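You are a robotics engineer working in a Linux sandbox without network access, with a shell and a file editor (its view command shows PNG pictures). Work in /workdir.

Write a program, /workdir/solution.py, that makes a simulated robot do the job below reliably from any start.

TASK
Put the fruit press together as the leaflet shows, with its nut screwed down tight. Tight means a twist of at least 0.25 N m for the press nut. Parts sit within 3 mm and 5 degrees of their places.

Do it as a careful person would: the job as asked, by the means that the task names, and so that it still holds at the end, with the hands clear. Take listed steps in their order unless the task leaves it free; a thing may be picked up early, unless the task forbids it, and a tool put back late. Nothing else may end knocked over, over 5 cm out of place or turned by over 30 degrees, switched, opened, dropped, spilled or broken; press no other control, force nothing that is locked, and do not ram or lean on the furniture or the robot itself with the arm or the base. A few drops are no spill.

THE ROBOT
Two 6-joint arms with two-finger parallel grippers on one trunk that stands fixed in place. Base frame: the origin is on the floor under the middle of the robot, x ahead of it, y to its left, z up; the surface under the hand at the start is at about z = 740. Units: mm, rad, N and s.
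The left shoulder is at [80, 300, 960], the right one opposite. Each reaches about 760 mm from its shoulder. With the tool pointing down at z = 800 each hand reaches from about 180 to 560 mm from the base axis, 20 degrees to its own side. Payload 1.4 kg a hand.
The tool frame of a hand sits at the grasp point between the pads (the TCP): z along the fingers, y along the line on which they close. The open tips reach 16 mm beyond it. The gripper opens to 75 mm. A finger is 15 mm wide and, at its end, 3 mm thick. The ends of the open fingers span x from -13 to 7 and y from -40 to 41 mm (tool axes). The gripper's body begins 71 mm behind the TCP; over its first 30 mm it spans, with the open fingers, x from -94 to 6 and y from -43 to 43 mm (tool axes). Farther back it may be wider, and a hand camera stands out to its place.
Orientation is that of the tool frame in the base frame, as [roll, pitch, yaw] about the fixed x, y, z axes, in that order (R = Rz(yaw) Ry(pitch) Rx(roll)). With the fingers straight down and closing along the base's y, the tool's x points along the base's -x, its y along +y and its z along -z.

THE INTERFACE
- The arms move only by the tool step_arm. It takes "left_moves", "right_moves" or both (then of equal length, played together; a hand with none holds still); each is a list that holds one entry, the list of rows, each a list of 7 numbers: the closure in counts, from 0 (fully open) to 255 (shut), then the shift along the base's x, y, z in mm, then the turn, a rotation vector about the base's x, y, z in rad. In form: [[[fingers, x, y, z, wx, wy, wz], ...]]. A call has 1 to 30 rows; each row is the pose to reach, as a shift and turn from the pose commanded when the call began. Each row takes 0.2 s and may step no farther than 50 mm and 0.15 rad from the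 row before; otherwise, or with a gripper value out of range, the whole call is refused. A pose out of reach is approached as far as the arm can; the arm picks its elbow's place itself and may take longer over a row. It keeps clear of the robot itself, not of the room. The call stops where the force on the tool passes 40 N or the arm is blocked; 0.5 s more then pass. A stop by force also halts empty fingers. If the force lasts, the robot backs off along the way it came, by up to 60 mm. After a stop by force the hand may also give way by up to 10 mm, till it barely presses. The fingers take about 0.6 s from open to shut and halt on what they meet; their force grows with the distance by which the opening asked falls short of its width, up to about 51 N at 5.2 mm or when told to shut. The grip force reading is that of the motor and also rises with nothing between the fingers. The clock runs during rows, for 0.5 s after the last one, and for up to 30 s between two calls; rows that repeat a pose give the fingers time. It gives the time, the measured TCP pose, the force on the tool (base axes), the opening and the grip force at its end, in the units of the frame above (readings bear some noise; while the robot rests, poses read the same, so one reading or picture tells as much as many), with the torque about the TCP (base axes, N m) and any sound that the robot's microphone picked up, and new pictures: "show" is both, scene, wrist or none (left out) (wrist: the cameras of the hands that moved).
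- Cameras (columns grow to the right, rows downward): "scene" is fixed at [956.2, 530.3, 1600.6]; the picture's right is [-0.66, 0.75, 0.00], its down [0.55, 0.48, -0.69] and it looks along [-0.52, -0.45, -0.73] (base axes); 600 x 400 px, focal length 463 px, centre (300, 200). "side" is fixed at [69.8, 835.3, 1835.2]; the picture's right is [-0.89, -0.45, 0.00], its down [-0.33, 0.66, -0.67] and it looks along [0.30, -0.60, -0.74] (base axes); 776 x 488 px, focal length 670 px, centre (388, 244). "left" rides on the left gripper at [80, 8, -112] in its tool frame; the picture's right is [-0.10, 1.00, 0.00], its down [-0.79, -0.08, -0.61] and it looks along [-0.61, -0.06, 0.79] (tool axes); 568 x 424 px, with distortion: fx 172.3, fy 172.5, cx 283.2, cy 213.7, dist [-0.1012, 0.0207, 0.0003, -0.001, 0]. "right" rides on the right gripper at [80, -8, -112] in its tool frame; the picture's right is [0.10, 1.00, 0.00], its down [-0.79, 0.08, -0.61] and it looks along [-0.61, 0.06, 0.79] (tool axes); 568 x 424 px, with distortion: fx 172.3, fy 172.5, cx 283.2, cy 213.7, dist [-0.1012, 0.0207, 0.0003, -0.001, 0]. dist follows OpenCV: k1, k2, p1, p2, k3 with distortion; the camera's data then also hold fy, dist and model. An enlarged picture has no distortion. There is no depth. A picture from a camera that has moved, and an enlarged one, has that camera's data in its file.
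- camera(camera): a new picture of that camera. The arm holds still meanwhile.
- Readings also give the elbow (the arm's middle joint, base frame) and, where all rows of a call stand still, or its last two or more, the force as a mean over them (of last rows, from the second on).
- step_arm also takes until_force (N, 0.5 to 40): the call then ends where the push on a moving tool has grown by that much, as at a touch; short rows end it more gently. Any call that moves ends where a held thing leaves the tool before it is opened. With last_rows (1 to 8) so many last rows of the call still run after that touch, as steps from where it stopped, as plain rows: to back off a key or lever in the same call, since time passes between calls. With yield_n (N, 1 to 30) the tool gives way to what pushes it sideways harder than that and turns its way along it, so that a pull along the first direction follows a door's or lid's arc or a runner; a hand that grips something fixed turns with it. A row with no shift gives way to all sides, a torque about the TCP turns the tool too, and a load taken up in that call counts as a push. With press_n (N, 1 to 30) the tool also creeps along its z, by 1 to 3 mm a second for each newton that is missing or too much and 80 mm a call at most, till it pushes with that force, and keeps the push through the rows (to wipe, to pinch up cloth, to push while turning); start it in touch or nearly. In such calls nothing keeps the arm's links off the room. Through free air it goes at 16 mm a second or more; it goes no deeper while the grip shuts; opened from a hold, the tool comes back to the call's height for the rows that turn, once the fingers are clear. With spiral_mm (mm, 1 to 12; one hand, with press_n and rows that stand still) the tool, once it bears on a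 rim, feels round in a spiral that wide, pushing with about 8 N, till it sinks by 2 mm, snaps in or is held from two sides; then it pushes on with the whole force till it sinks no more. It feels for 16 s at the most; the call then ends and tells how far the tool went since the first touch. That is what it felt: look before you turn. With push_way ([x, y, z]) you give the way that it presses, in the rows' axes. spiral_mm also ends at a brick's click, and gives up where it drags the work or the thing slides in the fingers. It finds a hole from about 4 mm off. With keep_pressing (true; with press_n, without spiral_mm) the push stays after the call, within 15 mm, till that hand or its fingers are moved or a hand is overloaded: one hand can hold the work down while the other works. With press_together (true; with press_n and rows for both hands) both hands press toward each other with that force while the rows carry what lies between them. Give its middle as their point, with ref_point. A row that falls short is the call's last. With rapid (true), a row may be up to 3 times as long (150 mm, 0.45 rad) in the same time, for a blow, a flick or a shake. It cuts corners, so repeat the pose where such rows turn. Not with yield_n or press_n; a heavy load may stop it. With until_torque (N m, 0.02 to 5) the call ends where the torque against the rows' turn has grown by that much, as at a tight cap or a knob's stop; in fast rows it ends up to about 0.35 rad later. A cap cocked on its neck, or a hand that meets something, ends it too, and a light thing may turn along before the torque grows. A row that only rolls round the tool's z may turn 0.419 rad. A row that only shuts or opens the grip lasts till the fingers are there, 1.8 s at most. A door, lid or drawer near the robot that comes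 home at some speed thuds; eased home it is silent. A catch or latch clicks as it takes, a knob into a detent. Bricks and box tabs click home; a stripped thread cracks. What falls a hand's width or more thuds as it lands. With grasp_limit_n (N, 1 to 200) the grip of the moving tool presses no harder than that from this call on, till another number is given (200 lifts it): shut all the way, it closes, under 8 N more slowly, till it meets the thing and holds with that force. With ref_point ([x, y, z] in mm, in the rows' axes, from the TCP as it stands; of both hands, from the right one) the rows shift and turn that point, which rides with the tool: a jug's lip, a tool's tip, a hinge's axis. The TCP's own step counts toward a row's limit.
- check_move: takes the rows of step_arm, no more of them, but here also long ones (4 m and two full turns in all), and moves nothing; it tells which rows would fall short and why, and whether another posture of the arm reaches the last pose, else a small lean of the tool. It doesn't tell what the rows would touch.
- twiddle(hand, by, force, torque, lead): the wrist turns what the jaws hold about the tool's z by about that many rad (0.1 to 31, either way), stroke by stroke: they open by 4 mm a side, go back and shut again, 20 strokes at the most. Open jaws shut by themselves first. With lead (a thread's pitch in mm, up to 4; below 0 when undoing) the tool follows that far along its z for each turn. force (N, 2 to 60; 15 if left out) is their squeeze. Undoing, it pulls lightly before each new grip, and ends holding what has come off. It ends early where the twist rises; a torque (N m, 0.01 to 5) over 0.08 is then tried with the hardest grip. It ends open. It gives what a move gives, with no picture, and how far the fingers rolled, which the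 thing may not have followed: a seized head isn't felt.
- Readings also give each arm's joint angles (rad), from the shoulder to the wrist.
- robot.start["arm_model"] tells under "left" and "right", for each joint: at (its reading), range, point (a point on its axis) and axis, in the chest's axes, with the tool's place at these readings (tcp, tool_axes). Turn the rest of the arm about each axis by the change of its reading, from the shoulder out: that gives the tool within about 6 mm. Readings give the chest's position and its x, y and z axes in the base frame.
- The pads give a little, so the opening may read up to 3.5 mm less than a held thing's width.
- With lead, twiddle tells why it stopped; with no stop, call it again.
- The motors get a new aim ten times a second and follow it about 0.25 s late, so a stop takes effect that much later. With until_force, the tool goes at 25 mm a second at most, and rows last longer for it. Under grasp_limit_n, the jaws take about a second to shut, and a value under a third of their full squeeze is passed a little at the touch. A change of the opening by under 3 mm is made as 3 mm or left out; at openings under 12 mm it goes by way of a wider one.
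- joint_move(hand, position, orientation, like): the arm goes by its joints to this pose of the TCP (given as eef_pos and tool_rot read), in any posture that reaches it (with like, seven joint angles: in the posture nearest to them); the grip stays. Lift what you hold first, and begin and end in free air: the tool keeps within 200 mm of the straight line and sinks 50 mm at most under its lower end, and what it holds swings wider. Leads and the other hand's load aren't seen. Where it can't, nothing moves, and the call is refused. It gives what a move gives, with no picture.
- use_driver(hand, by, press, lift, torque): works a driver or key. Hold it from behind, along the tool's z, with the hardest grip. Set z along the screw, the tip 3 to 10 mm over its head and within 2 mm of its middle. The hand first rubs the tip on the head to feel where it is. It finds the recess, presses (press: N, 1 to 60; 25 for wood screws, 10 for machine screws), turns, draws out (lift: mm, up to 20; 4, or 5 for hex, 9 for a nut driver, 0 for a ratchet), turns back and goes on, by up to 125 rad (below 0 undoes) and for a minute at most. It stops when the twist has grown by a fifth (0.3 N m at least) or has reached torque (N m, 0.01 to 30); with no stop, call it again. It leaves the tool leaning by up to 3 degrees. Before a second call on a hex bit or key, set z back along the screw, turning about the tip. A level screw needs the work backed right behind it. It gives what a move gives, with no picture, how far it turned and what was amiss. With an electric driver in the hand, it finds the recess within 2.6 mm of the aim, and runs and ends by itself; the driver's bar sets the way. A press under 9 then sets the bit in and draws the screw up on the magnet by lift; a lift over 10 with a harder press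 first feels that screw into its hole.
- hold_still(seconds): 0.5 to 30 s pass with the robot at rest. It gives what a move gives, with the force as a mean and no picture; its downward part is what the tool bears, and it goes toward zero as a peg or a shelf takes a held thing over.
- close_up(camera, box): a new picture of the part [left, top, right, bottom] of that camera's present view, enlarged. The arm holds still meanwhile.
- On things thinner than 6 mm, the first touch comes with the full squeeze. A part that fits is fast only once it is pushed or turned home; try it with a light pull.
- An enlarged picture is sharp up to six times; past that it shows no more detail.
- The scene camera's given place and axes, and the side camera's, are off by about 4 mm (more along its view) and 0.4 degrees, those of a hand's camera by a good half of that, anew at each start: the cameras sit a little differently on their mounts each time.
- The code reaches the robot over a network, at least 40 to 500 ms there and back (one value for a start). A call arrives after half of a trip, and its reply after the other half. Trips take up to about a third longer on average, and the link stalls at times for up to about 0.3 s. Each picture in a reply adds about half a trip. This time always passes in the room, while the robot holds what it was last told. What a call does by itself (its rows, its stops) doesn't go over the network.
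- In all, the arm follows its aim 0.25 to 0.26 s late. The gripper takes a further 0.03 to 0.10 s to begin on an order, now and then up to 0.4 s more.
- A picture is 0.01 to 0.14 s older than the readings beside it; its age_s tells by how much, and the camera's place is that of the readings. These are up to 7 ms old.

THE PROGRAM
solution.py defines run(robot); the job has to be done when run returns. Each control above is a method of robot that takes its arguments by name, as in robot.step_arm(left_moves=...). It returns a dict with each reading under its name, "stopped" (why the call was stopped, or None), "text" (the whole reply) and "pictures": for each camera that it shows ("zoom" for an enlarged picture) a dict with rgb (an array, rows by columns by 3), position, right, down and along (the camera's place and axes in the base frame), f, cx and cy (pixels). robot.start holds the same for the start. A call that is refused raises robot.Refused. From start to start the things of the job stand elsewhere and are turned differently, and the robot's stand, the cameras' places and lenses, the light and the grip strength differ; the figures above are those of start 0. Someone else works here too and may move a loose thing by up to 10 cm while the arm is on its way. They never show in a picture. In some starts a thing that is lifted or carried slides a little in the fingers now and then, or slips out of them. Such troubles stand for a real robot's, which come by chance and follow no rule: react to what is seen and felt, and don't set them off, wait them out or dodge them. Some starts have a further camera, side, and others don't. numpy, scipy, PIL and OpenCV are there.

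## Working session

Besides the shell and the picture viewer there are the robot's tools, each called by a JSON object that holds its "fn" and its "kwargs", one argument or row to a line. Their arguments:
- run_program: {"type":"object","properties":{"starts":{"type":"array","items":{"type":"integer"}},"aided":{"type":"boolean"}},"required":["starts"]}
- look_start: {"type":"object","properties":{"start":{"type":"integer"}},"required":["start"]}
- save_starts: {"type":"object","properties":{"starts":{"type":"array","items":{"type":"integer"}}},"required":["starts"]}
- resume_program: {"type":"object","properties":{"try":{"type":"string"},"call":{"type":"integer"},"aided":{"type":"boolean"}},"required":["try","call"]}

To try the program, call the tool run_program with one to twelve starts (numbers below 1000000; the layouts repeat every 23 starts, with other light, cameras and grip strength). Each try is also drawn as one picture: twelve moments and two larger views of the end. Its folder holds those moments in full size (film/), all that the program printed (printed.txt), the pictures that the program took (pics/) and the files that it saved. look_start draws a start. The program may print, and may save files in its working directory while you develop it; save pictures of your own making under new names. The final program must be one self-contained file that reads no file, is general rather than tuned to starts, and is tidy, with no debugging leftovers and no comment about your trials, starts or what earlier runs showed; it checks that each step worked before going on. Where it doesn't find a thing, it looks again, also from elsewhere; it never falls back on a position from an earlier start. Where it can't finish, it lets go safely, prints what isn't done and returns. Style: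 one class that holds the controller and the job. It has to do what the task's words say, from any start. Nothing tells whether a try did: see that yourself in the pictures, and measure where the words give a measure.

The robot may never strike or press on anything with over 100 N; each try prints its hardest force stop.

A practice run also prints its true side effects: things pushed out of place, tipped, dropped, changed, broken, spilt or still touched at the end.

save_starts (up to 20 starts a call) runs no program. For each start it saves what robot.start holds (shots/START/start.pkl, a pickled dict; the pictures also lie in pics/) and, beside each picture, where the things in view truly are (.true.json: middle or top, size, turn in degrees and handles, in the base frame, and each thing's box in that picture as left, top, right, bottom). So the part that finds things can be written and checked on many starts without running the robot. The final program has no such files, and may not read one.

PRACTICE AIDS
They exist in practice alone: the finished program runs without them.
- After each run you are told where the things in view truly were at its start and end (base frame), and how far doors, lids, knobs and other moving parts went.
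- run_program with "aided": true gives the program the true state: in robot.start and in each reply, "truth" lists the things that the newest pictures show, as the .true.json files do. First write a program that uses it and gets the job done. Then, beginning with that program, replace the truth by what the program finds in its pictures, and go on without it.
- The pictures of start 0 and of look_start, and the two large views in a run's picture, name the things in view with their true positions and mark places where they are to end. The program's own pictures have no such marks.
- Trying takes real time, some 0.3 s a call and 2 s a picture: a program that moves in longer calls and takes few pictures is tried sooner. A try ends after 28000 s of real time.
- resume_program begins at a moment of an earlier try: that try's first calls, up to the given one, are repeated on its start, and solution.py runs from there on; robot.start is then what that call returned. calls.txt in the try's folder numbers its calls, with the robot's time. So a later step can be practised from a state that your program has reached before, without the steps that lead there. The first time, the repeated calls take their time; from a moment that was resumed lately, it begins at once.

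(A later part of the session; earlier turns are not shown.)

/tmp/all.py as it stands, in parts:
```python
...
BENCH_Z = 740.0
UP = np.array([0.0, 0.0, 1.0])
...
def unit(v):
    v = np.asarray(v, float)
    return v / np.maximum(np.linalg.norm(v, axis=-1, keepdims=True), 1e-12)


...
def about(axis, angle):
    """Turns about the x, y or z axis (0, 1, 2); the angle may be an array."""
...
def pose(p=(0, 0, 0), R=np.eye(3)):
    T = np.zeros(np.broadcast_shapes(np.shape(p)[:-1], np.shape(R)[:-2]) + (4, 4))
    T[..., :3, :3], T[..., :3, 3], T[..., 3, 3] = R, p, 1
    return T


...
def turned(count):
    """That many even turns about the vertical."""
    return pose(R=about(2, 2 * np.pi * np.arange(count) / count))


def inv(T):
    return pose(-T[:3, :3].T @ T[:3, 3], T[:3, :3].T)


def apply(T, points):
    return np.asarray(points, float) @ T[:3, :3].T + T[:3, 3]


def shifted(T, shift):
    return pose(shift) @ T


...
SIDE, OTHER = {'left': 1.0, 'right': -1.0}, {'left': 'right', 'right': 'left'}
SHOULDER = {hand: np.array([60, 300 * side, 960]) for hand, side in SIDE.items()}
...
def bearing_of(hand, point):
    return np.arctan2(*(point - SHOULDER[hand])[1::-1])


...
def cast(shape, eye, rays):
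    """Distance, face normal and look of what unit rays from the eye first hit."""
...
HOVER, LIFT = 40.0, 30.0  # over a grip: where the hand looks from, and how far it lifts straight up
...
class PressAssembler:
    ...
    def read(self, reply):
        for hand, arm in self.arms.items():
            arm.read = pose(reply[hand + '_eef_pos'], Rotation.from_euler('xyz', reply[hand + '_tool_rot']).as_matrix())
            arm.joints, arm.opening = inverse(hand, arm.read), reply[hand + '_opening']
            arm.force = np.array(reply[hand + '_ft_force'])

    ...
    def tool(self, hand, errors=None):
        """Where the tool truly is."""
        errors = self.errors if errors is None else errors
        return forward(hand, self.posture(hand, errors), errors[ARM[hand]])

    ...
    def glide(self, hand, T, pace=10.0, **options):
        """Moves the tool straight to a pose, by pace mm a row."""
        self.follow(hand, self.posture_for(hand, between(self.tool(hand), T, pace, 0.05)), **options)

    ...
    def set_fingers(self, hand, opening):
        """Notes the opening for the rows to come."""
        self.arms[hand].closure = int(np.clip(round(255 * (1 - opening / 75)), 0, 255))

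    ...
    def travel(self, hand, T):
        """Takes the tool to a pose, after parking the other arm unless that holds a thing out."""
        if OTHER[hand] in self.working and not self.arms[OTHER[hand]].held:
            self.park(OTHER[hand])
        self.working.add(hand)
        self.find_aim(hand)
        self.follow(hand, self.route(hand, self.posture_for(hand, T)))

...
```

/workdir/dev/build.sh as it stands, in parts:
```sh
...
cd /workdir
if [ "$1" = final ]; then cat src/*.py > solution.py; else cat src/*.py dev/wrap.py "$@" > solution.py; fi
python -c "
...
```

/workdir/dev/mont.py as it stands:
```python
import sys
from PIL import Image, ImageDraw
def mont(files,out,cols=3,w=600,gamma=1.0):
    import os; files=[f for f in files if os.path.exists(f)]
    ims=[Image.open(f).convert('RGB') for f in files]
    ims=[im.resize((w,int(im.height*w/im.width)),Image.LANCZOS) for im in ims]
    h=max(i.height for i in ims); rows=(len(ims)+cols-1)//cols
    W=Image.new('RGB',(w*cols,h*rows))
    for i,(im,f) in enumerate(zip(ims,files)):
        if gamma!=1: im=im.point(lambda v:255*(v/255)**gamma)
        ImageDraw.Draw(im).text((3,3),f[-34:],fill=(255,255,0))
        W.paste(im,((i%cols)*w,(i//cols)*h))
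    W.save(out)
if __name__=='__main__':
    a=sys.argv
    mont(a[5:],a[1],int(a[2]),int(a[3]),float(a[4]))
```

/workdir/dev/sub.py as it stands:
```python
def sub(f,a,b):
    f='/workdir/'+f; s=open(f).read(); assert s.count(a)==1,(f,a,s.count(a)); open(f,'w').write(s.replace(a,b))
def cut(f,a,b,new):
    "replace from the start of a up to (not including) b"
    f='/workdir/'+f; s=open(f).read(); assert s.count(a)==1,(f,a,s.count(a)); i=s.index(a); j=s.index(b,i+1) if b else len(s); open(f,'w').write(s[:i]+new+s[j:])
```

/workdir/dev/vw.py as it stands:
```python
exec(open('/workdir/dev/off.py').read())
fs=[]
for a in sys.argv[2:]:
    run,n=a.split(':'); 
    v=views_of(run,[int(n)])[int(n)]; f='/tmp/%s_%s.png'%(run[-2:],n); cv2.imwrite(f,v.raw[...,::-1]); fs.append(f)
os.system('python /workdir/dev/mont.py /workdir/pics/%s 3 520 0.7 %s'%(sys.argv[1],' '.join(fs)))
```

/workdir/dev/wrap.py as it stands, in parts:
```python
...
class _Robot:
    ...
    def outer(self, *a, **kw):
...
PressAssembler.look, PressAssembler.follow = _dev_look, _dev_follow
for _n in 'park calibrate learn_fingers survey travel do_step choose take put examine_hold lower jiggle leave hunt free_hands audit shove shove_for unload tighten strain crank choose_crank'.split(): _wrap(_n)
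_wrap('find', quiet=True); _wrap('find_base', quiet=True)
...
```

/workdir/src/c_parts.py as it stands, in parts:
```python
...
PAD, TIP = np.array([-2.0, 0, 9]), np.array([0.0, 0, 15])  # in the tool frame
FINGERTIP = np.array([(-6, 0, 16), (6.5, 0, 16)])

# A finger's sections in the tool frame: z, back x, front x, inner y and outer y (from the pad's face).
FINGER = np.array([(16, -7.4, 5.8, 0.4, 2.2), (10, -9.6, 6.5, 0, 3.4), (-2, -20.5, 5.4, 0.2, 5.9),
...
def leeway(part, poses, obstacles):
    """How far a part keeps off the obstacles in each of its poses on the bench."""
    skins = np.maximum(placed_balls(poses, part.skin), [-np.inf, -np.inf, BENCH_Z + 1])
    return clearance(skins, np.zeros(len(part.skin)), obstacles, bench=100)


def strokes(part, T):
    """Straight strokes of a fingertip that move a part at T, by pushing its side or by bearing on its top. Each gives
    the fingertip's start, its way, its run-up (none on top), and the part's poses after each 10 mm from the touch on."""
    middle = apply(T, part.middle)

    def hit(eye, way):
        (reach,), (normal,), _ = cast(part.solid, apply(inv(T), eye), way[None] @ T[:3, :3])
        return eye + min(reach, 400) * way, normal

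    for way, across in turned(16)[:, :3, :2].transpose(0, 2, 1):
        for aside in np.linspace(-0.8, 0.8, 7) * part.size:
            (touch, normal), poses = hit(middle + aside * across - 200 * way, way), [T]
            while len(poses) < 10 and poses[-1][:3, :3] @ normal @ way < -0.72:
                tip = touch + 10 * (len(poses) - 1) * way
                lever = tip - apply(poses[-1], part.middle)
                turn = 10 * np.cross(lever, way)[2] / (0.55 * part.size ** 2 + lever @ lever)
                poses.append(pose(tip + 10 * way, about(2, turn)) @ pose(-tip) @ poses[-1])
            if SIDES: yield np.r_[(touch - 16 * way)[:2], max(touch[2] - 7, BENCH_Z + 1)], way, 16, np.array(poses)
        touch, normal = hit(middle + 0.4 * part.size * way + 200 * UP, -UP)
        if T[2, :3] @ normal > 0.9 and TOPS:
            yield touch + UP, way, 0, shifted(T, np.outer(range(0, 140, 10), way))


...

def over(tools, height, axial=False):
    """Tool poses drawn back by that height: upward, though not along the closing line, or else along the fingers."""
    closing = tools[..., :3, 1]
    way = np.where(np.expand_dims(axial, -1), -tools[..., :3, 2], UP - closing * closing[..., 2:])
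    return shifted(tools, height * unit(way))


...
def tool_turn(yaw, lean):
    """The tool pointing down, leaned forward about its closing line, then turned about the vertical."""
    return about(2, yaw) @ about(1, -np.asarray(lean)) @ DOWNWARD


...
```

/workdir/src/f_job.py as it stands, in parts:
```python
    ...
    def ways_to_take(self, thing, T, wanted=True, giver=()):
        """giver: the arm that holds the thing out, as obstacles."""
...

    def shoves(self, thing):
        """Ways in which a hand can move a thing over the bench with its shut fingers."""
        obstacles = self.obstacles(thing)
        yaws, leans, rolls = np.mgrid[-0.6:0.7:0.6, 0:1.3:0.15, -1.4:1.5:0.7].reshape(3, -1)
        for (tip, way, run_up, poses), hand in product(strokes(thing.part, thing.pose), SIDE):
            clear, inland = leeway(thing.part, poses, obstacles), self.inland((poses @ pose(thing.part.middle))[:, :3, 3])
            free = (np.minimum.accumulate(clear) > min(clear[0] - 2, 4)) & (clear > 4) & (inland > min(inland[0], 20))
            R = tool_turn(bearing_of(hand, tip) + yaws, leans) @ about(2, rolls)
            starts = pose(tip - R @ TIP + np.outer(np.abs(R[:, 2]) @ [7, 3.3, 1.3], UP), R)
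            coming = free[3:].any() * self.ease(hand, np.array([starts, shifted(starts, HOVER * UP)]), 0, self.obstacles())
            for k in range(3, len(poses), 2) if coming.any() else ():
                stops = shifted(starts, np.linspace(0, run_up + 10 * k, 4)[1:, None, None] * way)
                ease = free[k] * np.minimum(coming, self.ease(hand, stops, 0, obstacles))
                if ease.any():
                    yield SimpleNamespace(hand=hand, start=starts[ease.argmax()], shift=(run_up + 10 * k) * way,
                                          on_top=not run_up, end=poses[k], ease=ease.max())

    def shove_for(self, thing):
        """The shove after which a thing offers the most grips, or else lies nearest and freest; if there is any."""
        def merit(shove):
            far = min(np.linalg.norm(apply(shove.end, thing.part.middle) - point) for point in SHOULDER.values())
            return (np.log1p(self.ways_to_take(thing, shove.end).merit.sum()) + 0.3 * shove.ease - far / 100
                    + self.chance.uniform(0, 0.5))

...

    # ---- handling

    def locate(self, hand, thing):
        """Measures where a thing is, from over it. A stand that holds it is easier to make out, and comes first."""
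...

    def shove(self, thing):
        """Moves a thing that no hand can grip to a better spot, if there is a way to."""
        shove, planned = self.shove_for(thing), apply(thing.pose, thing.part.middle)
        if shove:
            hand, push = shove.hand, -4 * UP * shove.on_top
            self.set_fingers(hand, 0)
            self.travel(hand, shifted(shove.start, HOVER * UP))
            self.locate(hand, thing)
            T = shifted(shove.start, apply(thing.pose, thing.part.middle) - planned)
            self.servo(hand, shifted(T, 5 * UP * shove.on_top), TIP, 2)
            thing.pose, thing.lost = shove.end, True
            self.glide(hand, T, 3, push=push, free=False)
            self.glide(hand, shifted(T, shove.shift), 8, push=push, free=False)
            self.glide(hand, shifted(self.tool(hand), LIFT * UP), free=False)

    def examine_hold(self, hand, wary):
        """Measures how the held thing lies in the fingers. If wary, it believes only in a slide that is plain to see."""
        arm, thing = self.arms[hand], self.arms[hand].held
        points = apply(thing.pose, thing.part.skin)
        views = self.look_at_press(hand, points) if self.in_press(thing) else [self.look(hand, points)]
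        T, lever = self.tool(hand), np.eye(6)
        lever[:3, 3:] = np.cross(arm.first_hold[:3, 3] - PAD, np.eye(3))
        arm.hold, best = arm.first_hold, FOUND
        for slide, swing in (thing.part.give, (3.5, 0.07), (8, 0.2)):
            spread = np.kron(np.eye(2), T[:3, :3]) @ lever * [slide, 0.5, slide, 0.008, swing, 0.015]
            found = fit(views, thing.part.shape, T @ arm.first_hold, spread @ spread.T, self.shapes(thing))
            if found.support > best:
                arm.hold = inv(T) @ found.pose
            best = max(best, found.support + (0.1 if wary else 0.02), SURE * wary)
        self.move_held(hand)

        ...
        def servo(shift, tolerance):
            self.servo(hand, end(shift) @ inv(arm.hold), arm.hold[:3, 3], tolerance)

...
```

```bash
cd /workdir; cat > /tmp/e12.py <<'X'
exec(open('/workdir/dev/sub.py').read())
cut('src/c_parts.py', "def strokes(part, T):", "def over(tools, height", '''def strokes(part, T):
    """Straight pushes of a fingertip on the side of a part at T: where the tip starts, its way, and the part's poses
    after each 10 mm from the touch on, for as long as the tip doesn't slip off."""
    middle = apply(T, part.middle)
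    for R, aside in product(turned(16)[:, :3, :3], np.linspace(-0.8, 0.8, 7) * part.size):
        way, eye, poses = R[:, 0], middle + R @ [-200, aside, 0], [T]
        (reach,), (normal,), _ = cast(part.solid, apply(inv(T), eye), way[None] @ T[:3, :3])
        while len(poses) < 10 and poses[-1][:3, :3] @ normal @ way < -0.72:
            tip = eye + (reach + 10 * len(poses) - 10) * way
            lever = tip - apply(poses[-1], part.middle)
            turn = 10 * np.cross(lever, way)[2] / (0.55 * part.size ** 2 + lever @ lever)
            poses.append(pose(tip + 10 * way, about(2, turn)) @ pose(-tip) @ poses[-1])
        if len(poses) > 3:
            yield np.r_[(eye + (reach - RUN_UP) * way)[:2], max(middle[2] - 7, BENCH_Z + 1)], way, np.array(poses)


''')
sub('src/c_parts.py', "FINGERTIP = np.array([(-6, 0, 16), (6.5, 0, 16)])\n", "FINGERTIP = np.array([(-6, 0, 16), (6.5, 0, 16)])\nRUN_UP = 16.0  # how far before a part a push on it begins\n")
cut('src/f_job.py', "    def shoves(self", "    # ---- handling", '''    def shoves(self, thing):
        """Ways to push a thing over the bench with shut fingers. The more grips it then offers, and the nearer it
        lies, the greater their merit."""
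        part, obstacles = thing.part, self.obstacles(thing)
        yaws, leans, rolls = np.mgrid[-0.6:0.7:0.6, 0:1.3:0.15, -1.4:1.5:0.7].reshape(3, -1)
        for (tip, way, poses), hand in product(strokes(part, thing.pose), SIDE):
            middles = (poses @ pose(part.middle))[:, :3, 3]
            clear, inland = leeway(part, poses, obstacles), self.inland(middles)
            free = (np.minimum.accumulate(clear) > min(clear[0] - 2, 4)) & (clear > 4) & (inland > min(inland[0] - 15, 20))
            R = tool_turn(bearing_of(hand, tip) + yaws, leans) @ about(2, rolls)
            starts = pose(tip - R @ TIP + np.outer(np.abs(R[:, 2]) @ [7, 3.3, 1.3], UP), R)
            coming = self.ease(hand, np.array([starts, shifted(starts, HOVER * UP)]), 0, self.obstacles())
            for k in range(3, len(poses), 2):
                shifts = np.outer(np.linspace(0, RUN_UP + 10 * k, 4)[1:], way)
                if free[k] and coming.any():
                    ease = np.minimum(coming, self.ease(hand, shifted(starts, shifts[:, None]), 0, obstacles))
                    if ease.any():
                        merit = (np.log1p(self.ways_to_take(thing, poses[k]).merit.sum()) + 0.5 * ease.max()
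                                 - np.linalg.norm(middles[k] - SHOULDER[hand]) / 100 + self.chance.uniform(0, 0.5))
                        yield SimpleNamespace(merit=merit, hand=hand, start=starts[ease.argmax()], shift=shifts[-1],
                                              end=poses[k])

''')
cut('src/f_job.py', "    def shove(self", "    def examine_hold(self", '''    def shove(self, thing):
        """Pushes a thing that no hand can grip to a better spot, if there is a way to."""
        shove = max(self.shoves(thing), key=lambda shove: shove.merit, default=None)
        if shove:
            hand, planned = shove.hand, apply(thing.pose, thing.part.middle)
            self.set_fingers(hand, 0)
            self.travel(hand, shifted(shove.start, HOVER * UP))
            self.locate(hand, thing)
            T = shifted(shove.start, apply(thing.pose, thing.part.middle) - planned)
            thing.pose, thing.lost = shove.end, True
            self.servo(hand, shifted(T, 4 * UP), TIP, 2)
            self.glide(hand, T, free=False)
            self.glide(hand, shifted(T, shove.shift), 6, free=False)
            self.glide(hand, shifted(self.tool(hand), HOVER * UP - 12 * unit(shove.shift)), free=False)

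''')
sub('dev/wrap.py', "shove shove_for unload", "shove unload")
X
python /tmp/e12.py; python dev/multi.py 2 030_start73:BLOCK:1 030_start76:BLOCK:0 030_start78:STRAINER:0 030_start75:PLATE:1 030_start78:BLOCK:0; grep -h "make_out" runs/030_start76/log.txt | grep -n block | head -3 | cut -c1-150;  grep -h "make_out" runs/030_start78/log.txt | grep -n block | head -3 | cut -c1-150; grep -h "make_out" runs/030_start73/log.txt | grep -n block | head -3 | cut -c1-150
```

```text
2241 solution.py
030_start73 call 322 322 671.2 s close_up
030_start76 call 245 245 502.2 s close_up
030_start78 call 51 51 128.8 s close_up
030_start75 call 100 100 204.4 s close_up
030_start78 call 209 209 395.6 s close_up
17: 501.7   859    make_out block (v76 v77 v78) True [587.9 206.3 752.5 y-29.3 t91.2] truth [([683.0, -183.0, 773.0], -66.0, 0), ([621.0, 193.0, 752.0
18: 540.9   915    make_out block (v80 v81 v82) True [726.5 -166.2 739.2 y117.1 t0.6] truth [([727.0, -168.0, 773.0], -63.0, 0), ([621.0, 193.0, 752.0
19: 629.2  1055    make_out block (v93 v94 v95) True [650.3 184.6 751.9 y45.3 t90.1] truth [([569.0, -25.0, 840.0], -90.0, 0), ([621.0, 193.0, 752.0],
10: 395.1   692    make_out block (v57 v58 v59) True [682.2 -149.8 751.4 y64.9 t89.7] truth [([682.0, -116.0, 752.0], 7.0, 90), ([605.0, -275.0, 773.0
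11: 428.4   756    make_out block (v61 v62 v63) True [663.4 -235.5 739.2 y95.2 t0.4] truth [([682.0, -116.0, 752.0], 7.0, 90), ([664.0, -235.0, 773.0]
12: 484.7   858    make_out block (v72 v73 v74) True [681.9 -149.6 751.4 y56.4 t89.6] truth [([682.0, -116.0, 752.0], 7.0, 90), ([520.0, -26.0, 840.0]
5: 559.1   919    make_out block (v52 v53 v54) True [587.1 217.6 776.0 y-134.6 t102.5] truth [([644.0, -232.0, 773.0], -65.0, 0), ([591.0, 187.0, 769.
6: 670.5  1085    make_out block (v65 v66 v67) True [666.7 -168.2 751.2 y113.0 t89.5] truth [([658.0, -133.0, 752.0], -172.0, 90), ([520.0, -24.0, 840
7: 699.5  1133    make_out block (v71 v72 v73) True [666.7 -168.1 751.2 y101.0 t89.6] truth [([658.0, -133.0, 752.0], -172.0, 90), ([520.0, -24.0, 840
```

{"fn": "resume_program", "kwargs": {
  "try": "030_start75",
  "call": 100
}}

```text
start 75: the program ran to its end; ended at 342 s after 86 calls; force stops 0; side effects: none; picture: runs/035_start75/film.png
truly, at the start (base frame, mm): oak stave middle [530.0, 333.0, 798.0], turned -80.0 degrees; oak stave middle [537.0, 292.0, 798.0], turned -80.0 degrees; oak stave middle [545.0, 250.0, 798.0], turned -80.0 degrees; oak stave middle [552.0, 209.0, 798.0], turned -80.0 degrees; oak stave middle [560.0, 168.0, 798.0], turned -80.0 degrees; oak stave middle [532.0, -274.0, 798.0], turned -88.0 degrees; oak stave middle [533.0, -316.0, 798.0], turned -88.0 degrees; oak stave middle [534.0, -358.0, 798.0], turned -88.0 degrees; oak stave middle [536.0, -400.0, 798.0], turned -88.0 degrees; oak stave middle [537.0, -442.0, 798.0], turned -88.0 degrees; steel hoop middle [759.0, 242.0, 751.0], turned -102.0 degrees; half plate middle [433.0, -249.0, 761.0], turned -98.0 degrees; press block middle [694.0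, -257.0, 773.0], turned -84.0 degrees; half plate middle [428.0, -384.0, 761.0], turned -86.0 degrees; press block middle [696.0, -350.0, 773.0], turned -85.0 degrees; thrust collar middle [443.0, 75.0, 748.0], turned -101.0 degrees
truly, at the end (base frame, mm): oak stave middle [530.0, 333.0, 798.0], turned -80.0 degrees; oak stave middle [537.0, 292.0, 798.0], turned -80.0 degrees; oak stave middle [545.0, 250.0, 798.0], turned -80.0 degrees; oak stave middle [552.0, 209.0, 798.0], turned -80.0 degrees; oak stave middle [560.0, 168.0, 798.0], turned -80.0 degrees; oak stave middle [593.0, -274.0, 761.0], turned -90.0 degrees; oak stave middle [533.0, -316.0, 798.0], turned -88.0 degrees; oak stave middle [534.0, -358.0, 798.0], turned -88.0 degrees; oak stave middle [536.0, -400.0, 798.0], turned -88.0 degrees; oak stave middle [537.0, -442.0, 798.0], turned -88.0 degrees; steel hoop middle [759.0, 242.0, 751.0], turned -102.0 degrees; half plate middle [541.0, -51.0, 806.0], turned 90.0 degrees; press block middle [571.0, -24.0, 840.0], turned -90.0 degrees; half plate middle [599.0, -50.0, 806.0], turned -90.0 degrees; press block middle [696.0, -350.0, 773.0], turned -85.0 degrees; thrust collar middle [443.0, 75.0, 748.0], turned -101.0 degrees
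no hand could bring the half plate to its place from where it was; trying again
```

```bash
cd /workdir; awk '/ shove /{f=1} /TROUBLE/{f=0} f||/make_out/' runs/035_start75/log.txt | cut -c1-190 | head -24; python dev/mont.py pics/m030.png 3 520 1 runs/035_start75/film/0[0-4]* runs/035_start75/film/11*
```

```text
 212.0    15    make_out half plate (v1 v2 v3) True [515.9 -245.7 796.7 y-6.5 t90.3] truth []
 212.0    17    shove half plate[515.9 -245.7 796.7 y-6.5 t90.3]
 212.0    19     travel right [546.8 -206.7 817.5 y-163.2 t171.4]
 226.7    27      . call 106 r 13 miss [2.62 0.47 1.91] F [-7.  -1.4 -0.3] open 0.0
 226.7    28     fit PLATE (v4) sup 0.75 n 153 [-1.4 -0.0 -1.3 | -1.3 0.3 -0.2] [514.5 -245.7 795.4 y-21.7 t91.5] 
 228.2    30     . call 108 r 4 miss [-2.11 -0.12 -0.71] F [-4.9 -0.5  0. ] open 0.0
 229.0    31     . call 109 r 1 miss [-0.43  0.56  0.73] F [4.4 1.7 0.3] open 0.0
 229.8    31     . call 110 r 1 miss [-0.5  -1.15 -0.74] F [-3.3 -0.8  0.8] open 0.0
 233.9    36     . call 111 r 18 miss [-0.78  0.93  0.09] F [ 2.7 -0.3 -0.7] open 0.0
 235.5    37     . call 112 r 5 miss [-0.69 -0.98  0.03] F [-0.4  0.5 -0.5] open 0.0
 244.4    55    make_out half plate (v5 v6 v7) True [501.8 -253.1 796.4 y20.6 t91.4] truth []
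```

View /workdir/pics/m030.png

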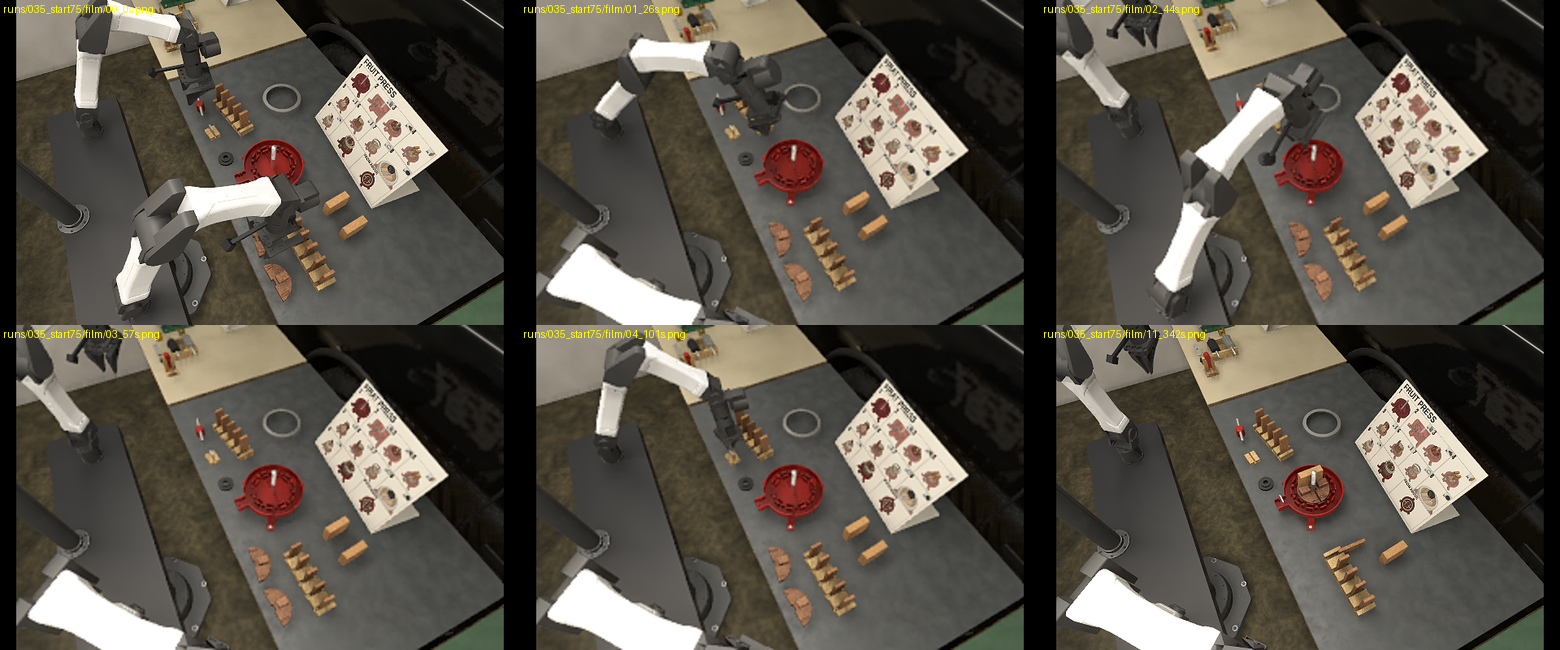

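{"fn": "resume_program", "kwargs": {
  "try": "030_start78",
  "call": 209
}}

```text
start 78: the program ran to its end; ended at 743 s after 179 calls; force stops 0; side effects: none; picture: runs/036_start78/film.png
truly, at the start (base frame, mm): oak stave middle [487.0, 277.0, 798.0], turned -90.0 degrees; oak stave middle [487.0, 235.0, 798.0], turned -90.0 degrees; oak stave middle [487.0, 193.0, 798.0], turned -90.0 degrees; oak stave middle [487.0, 151.0, 798.0], turned -90.0 degrees; oak stave middle [486.0, 109.0, 798.0], turned -90.0 degrees; oak stave middle [486.0, -198.0, 798.0], turned -81.0 degrees; oak stave middle [492.0, -239.0, 798.0], turned -81.0 degrees; oak stave middle [499.0, -281.0, 798.0], turned -81.0 degrees; oak stave middle [505.0, -322.0, 798.0], turned -81.0 degrees; oak stave middle [511.0, -364.0, 798.0], turned -81.0 degrees; steel hoop middle [637.0, 316.0, 751.0], turned -67.0 degrees; half plate middle [387.0, -159.0, 761.0], turned -112.0 degrees; press block middle [616.0, -188.0, 773.0], turned -70.0 degrees; half plate middle [399.0, -426.0, 761.0], turned -77.0 degrees; press block middle [605.0, -275.0, 773.0], turned -80.0 degrees; thrust collar middle [401.0, 87.0, 748.0], turned -67.0 degrees
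truly, at the end (base frame, mm): oak stave middle [487.0, 277.0, 798.0], turned -90.0 degrees; oak stave middle [487.0, 235.0, 798.0], turned -90.0 degrees; oak stave middle [487.0, 193.0, 798.0], turned -90.0 degrees; oak stave middle [487.0, 151.0, 798.0], turned -90.0 degrees; oak stave middle [486.0, 109.0, 798.0], turned -90.0 degrees; oak stave middle [486.0, -194.0, 798.0], turned -81.0 degrees; oak stave middle [493.0, -239.0, 798.0], turned -81.0 degrees; oak stave middle [499.0, -280.0, 798.0], turned -81.0 degrees; oak stave middle [505.0, -322.0, 798.0], turned -81.0 degrees; oak stave middle [512.0, -364.0, 798.0], turned -81.0 degrees; steel hoop middle [637.0, 316.0, 751.0], turned -67.0 degrees; half plate middle [550.0, -50.0, 806.0], turned -90.0 degrees; press block middle [520.0, -74.0, 840.0], turned 90.0 degrees; half plate middle [491.0, -50.0, 806.0], turned 90.0 degrees; press block middle [521.0, -24.0, 840.0], turned -90.0 degrees; thrust collar middle [401.0, 87.0, 748.0], turned -67.0 degrees
no hand could bring the block to its place from where it was; trying again
no hand could bring the block to its place from where it was; trying again
the block is not where it was; trying again
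the block is not where it was; trying again
```

```bash
cd /workdir; python - <<'X'
import re
s=open('/workdir/runs/030_start75/log.txt').read()
print([l[:260] for l in s.split('\n') if 'CHAOS' in l][:4])
X
python dev/vw.py m031.png 035_start75:1 035_start75:5 035_start75:6 >/dev/null; awk '/ shove /{f=1} /TROUBLE/{print; f=0} f||/make_out|  take|fit BLOCK \(v[0-9]*\) /' runs/036_start78/log.txt | cut -c1-200 | grep -v "^ *[0-9.]* *[0-9]* *travel" | head -60
```

```text
[' 134.1   252     CHAOS slip half plate at [476.7 -260.0 1014.4 y-5.2 t22.7] local [ -90.34 -211.93  274.38] open 0.0', ' 352.7   690  CHAOS FAILED half plate no hand can bring the half plate to its place']
 404.7    16    make_out block (v1 v2 v3) True [682.1 -149.7 751.4 y75.0 t89.7] truth []
 404.7    18   take {block right merit 3.90 w24/38 lean 30 pad [ 0. 34. 52.] [603.0 -275.0 740.0 y101.0 t0.0] -> [0.0 25.5 67.0 y90.0 t0.0]}
 415.8    28    fit BLOCK (v4) sup 0.75 n 122 [-1.6 -1.7 -1.1 | -0.2 -0.0 -1.2] [601.3 -276.7 738.9 y99.8 t0.2] 
 435.4    58    shove block[681.9 -149.8 751.4 y75.0 t89.7]
 443.9    66      . call 235 r 21 miss [ 3.03 -2.32  4.48] F [ 0.2 -1.   1. ] open 0.0
 443.9    67     fit BLOCK (v9) sup 0.73 n 141 [-1.3 1.0 -2.2 | -1.1 -0.1 -0.6] [680.6 -148.8 749.2 y-78.3 t90.9] 
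 445.8    69     . call 237 r 5 miss [0.59 2.94 0.08] F [-1.2 -0.4  0.1] open 0.0
 446.6    69     . call 238 r 1 miss [1.1  1.67 1.82] F [1.9 0.  0. ] open 0.0
 447.4    70     . call 239 r 1 miss [1.31 0.15 0.97] F [ 1.5 -0.1  0.1] open 0.0
 448.2    71     . call 240 r 1 miss [-0.84  0.76  1.13] F [-1.7 -0.5  1.7] open 0.0
 450.4    73     . call 241 r 8 miss [ 0.16 -0.66  0.86] F [-4.5 -2.3  1. ] open 0.0
 452.0    75     . call 242 r 5 miss [-0.35 -2.22 -2.05] F [ 5.1  1.  -0.2] open 0.0
 452.0    75    TROUBLE no hand could bring the block to its place from where it was
 471.9   103    make_out block (v13 v14 v15) True [693.6 -119.2 751.4 y54.3 t89.8] truth []
 471.9   104    shove block[693.6 -119.2 751.4 y54.3 t89.8]
 483.7   112      . call 255 r 17 miss [-0.61 -0.9   0.76] F [0.4 0.4 0.3] open 0.0
 483.7   114     fit BLOCK (v16) sup 0.72 n 155 [-0.8 1.8 -1.4 | -1.1 -0.3 -0.8] [692.8 -117.4 750.0 y-56.5 t90.9] 
 485.4   115     . call 257 r 4 miss [-3.06  0.38 -0.4 ] F [-4.7 -1.5  1.9] open 0.0
 486.2   116     . call 258 r 1 miss [-0.66  1.62  0.54] F [ 2.4 -0.3 -0.6] open 0.0
 487.1   116     . call 259 r 1 miss [-0.45 -1.28  1.61] F [-2.5 -1.1  0.4] open 0.0
 489.3   119     . call 260 r 8 miss [-1.55 -1.71 -3.89] F [-7.4 -0.9  0.5] open 0.0
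 490.9   121     . call 261 r 5 miss [-1.3   0.43 -1.28] F [ 3.9 -0.4 -0.8] open 0.0
 490.9   121    TROUBLE no hand could bring the block to its place from where it was
 508.9   148    make_out block (v20 v21 v22) True [723.6 -105.5 751.5 y42.2 t89.9] truth []
 508.9   149   take {block right merit 2.67 w66/75 lean 95 pad [-2.  0. 33.] [723.6 -105.5 751.5 y42.2 t89.9] -> [-156.9 -153.5 40.1 y60.3 t90.0] RELAY}
 519.4   157    fit BLOCK (v23) sup 0.75 n 136 [1.1 0.9 -1.7 | -0.4 0.2 0.1] [724.7 -104.6 749.8 y-55.8 t90.2] 
 537.4   177     fit BLOCK (v24) sup 0.75 n 103 [-0.6 -0.7 0.7 | 0.3 0.1 -0.1] [358.7 -201.6 805.1 y59.8 t90.6] 
 537.4   177     fit BLOCK (v24) sup 0.75 n 103 [-0.6 -0.7 0.8 | 0.3 0.1 -0.1] [358.7 -201.6 805.1 y59.8 t90.6] 
 537.4   177     fit BLOCK (v24) sup 0.75 n 103 [-0.6 -0.7 0.8 | 0.3 0.1 -0.1] [358.7 -201.6 805.1 y59.8 t90.6] 
 545.0   186   take {block right merit 3.55 w24/38 lean 40 pad [  0. -23.  53.] [418.8 -234.6 780.1 y60.0 t90.0] -> [0.0 -25.5 67.0 y-90.0 t0.0]}
 561.7   208    fit BLOCK (v25) sup 0.19 n 68 [5.6 -3.1 0.1 | -3.5 -6.1 0.8] [424.4 -237.7 780.2 y60.8 t97.0] 
 561.7   208    fit BLOCK (v25) sup 0.22 n 68 [5.7 -1.5 4.0 | -6.0 -4.9 0.7] [424.6 -236.1 784.1 y60.6 t97.2] 
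 561.7   208    TROUBLE the block is not where it was
 583.5   237    make_out block (v29 v30 v31) True [395.7 -278.1 752.1 y119.9 t89.8] truth []
 583.5   238   take {block right merit 3.36 w66/75 lean 80 pad [-2.  0. 33.] [413.6 -214.5 752.3 y119.9 t90.2] -> [-165.3 -191.8 40.1 y-29.7 t90.0] RELAY}
 594.1   244    fit BLOCK (v32) sup 0.80 n 136 [0.6 -0.2 -2.3 | -0.7 -0.2 -0.5] [414.2 -214.8 750.0 y-86.2 t89.6] 
 608.5   261     fit BLOCK (v33) sup 0.58 n 120 [0.7 -0.1 -0.3 | 0.4 -0.2 0.6] [353.3 -238.6 803.1 y-29.4 t89.6] 
 608.5   261     fit BLOCK (v33) sup 0.57 n 120 [0.7 -0.3 -0.3 | 0.2 -0.0 0.6] [353.3 -238.8 803.0 y-29.5 t89.8] 
 608.5   261     fit BLOCK (v33) sup 0.58 n 120 [0.7 -0.3 -0.3 | 0.2 -0.0 0.6] [353.3 -238.8 803.0 y-29.5 t89.9] 
 615.1   268   take {block right merit 3.90 w24/38 lean 30 pad [ 0. 34. 52.] [386.2 -182.7 780.1 y-30.0 t90.0] -> [0.0 -25.5 67.0 y90.0 t0.0]}
 634.2   291    fit BLOCK (v34) sup 0.08 n 144 [6.5 -3.6 0.3 | 0.7 1.4 6.1] [392.7 -186.3 780.4 y-23.9 t90.0] 
 634.2   291    fit BLOCK (v34) sup 0.06 n 144 [2.5 -5.2 -2.2 | 0.1 7.9 4.7] [388.7 -188.0 777.9 y-25.5 t86.4] 
 634.2   291    TROUBLE the block is not where it was
 657.7   320    make_out block (v38 v39 v40) True [419.0 -188.2 752.0 y-13.2 t90.4] truth []
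 657.7   321   take {block right merit 3.26 w66/75 lean 70 pad [-1. 15. 33.] [419.0 -188.2 752.0 y-13.2 t90.4] -> [-161.6 -123.6 40.1 y90.3 t90.0] RELAY}
 669.1   330    fit BLOCK (v41) sup 0.78 n 136 [-0.4 1.6 -1.4 | 0.3 0.2 -0.1] [418.6 -186.6 750.6 y44.1 t90.1] 
 683.9   347     fit BLOCK (v42) sup 0.66 n 118 [0.1 0.8 -1.3 | 0.2 -0.1 -0.2] [356.5 -170.3 802.6 y90.2 t90.2] 
 683.9   347     fit BLOCK (v42) sup 0.66 n 118 [0.1 0.8 -1.4 | 0.2 -0.1 -0.2] [356.5 -170.2 802.5 y90.2 t90.1] 
 683.9   347     fit BLOCK (v42) sup 0.66 n 118 [0.1 0.8 -1.5 | 0.2 -0.1 -0.2] [356.5 -170.2 802.5 y90.2 t90.1] 
 690.4   354   take {block left merit 3.26 w24/38 lean 50 pad [  0. -23.  53.] [423.3 -171.9 780.1 y90.0 t90.0] -> [0.0 -25.5 67.0 y-90.0 t0.0]}
 704.6   365    fit BLOCK (v43) sup 0.77 n 68 [0.1 -2.1 1.5 | 0.6 0.2 -0.3] [423.3 -173.9 781.6 y89.7 t89.8] 
```

View /workdir/pics/m031.png

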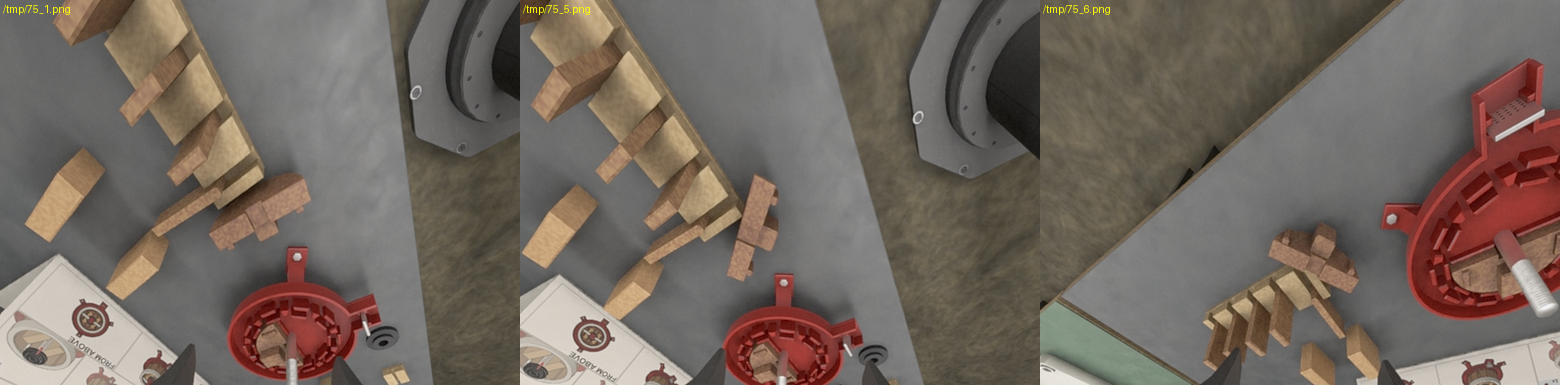

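```bash
cd /workdir; awk '$1>=537.4 && $1<=562' runs/036_start78/log.txt | cut -c1-170 | grep -v "fit BLOCK" | head -30; awk '$1>=608.4 && $1<=634.3' runs/036_start78/log.txt | cut -c1-170 | grep -v "fit BLOCK" | head -30; ls runs/036_start78/film
```

```text
 537.4   176     . call 284 r 36 miss [-2.39  0.71 -0.77] F [ 0.  -0.6 -0.3] open 65.3
 537.4   176    examine_hold right True
 538.9   179    . call 286 r 2 miss [-0.62 -0.38 -0.99] F [ 0.2 -0.5  0.5] open 65.3
 539.7   180    . call 287 r 1 miss [-1.86  0.23 -1.23] F [-1.  -0.5 -0.4] open 65.3
 540.5   181    . call 288 r 1 miss [-0.64  0.01  0.61] F [ 0.   0.7 -2.6] open 65.3
 541.7   182    . call 289 r 3 miss [-0.21  0.26 -0.23] F [-0.4 -0.7  2.8] open 65.3
 541.7   182    leave right
 542.5   183     . call 290 r 1 miss [0.03 0.04 0.56] F [ 0.8 -0.4 -2.5] open 65.3
 545.0   185     . call 292 r 4 miss [1.71 0.75 2.33] F [ 0.3 -0.9 -3.1] open 75.0
 545.0   185   choose (block[361.7 -201.6 780.1 y60.0 t90.0]) ([0.0 -25.5 67.0 y-90.0 t0.0])
 545.0   186    -> {block right merit 3.55 w24/38 lean 40 pad [  0. -23.  53.] [418.8 -234.6 780.1 y60.0 t90.0] -> [0.0 -25.5 67.0 y-90.0 t0.0]}
 545.0   186   take {block right merit 3.55 w24/38 lean 40 pad [  0. -23.  53.] [418.8 -234.6 780.1 y60.0 t90.0] -> [0.0 -25.5 67.0 y-90.0 t0.0]}
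 545.0   186    travel right [368.2 -205.3 850.4 y-30.0 t130.0]
 561.7   206     . call 295 r 51 miss [-4.36  1.39 -6.6 ] F [-0.6  1.   0. ] open 65.3
 561.7   208    TROUBLE the block is not where it was
 561.7   208   free_hands
 608.5   260     . call 317 r 22 miss [-0.6   1.42 -1.75] F [ 0.  -1.2  0.1] open 65.3
 608.5   260    examine_hold right True
 609.9   262    . call 319 r 2 miss [-0.86  0.44 -0.7 ] F [-0.5 -2.2  1.6] open 65.3
 610.7   263    . call 320 r 1 miss [-0.11  0.74 -0.89] F [-1.7  1.   1.6] open 65.3
 611.7   264    . call 321 r 2 miss [1.57 0.87 0.17] F [-1.4  1.8  0.6] open 65.3
 611.7   264    leave right
 612.7   265     . call 322 r 1 miss [0.75 2.7  1.05] F [ 0.  -0.2 -2.4] open 65.3
 615.1   267     . call 324 r 3 miss [1.41 0.83 1.86] F [-0.6  1.3 -3.3] open 75.0
 615.1   267   choose (block[353.2 -239.9 780.1 y-30.0 t90.0]) ([0.0 -25.5 67.0 y-90.0 t0.0])
 615.1   268    -> {block right merit 3.90 w24/38 lean 30 pad [ 0. 34. 52.] [386.2 -182.7 780.1 y-30.0 t90.0] -> [0.0 -25.5 67.0 y90.0 t0.0]}
 615.1   268   take {block right merit 3.90 w24/38 lean 30 pad [ 0. 34. 52.] [386.2 -182.7 780.1 y-30.0 t90.0] -> [0.0 -25.5 67.0 y90.0 t0.0]}
 615.1   268    travel right [356.6 -233.9 860.3 y60.0 t120.0]
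 634.2   289     . call 327 r 68 miss [-2.59  0.77 -6.  ] F [-0.3 -0.7 -0.2] open 65.3
 634.2   291    TROUBLE the block is not where it was
 634.2   291   free_hands
00_128s.png
01_156s.png
02_184s.png
03_218s.png
04_258s.png
05_311s.png
06_345s.png
07_405s.png
08_484s.png
09_570s.png
10_669s.png
11_743s.png
```

```bash
cd /workdir; ls; wc -l src/*; cat dev/build.sh
```

```text
bench
dev
pics
runs
shots
solution.py
src
src_ctx10
src_ctx6
src_ctx7
src_ctx8
src_ctx9
start0
   225 src/a_geo.py
   166 src/b_solid.py
   319 src/c_parts.py
   263 src/d_vision.py
   439 src/e_job.py
   619 src/f_job.py
  2031 total
#!/bin/bash
# build.sh [final | extra files...]
cd /workdir
if [ "$1" = final ]; then cat src/*.py > solution.py; else cat src/*.py dev/wrap.py "$@" > solution.py; fi
python -c "
import ast;ast.parse(open('solution.py').read())" && wc -l solution.py
```

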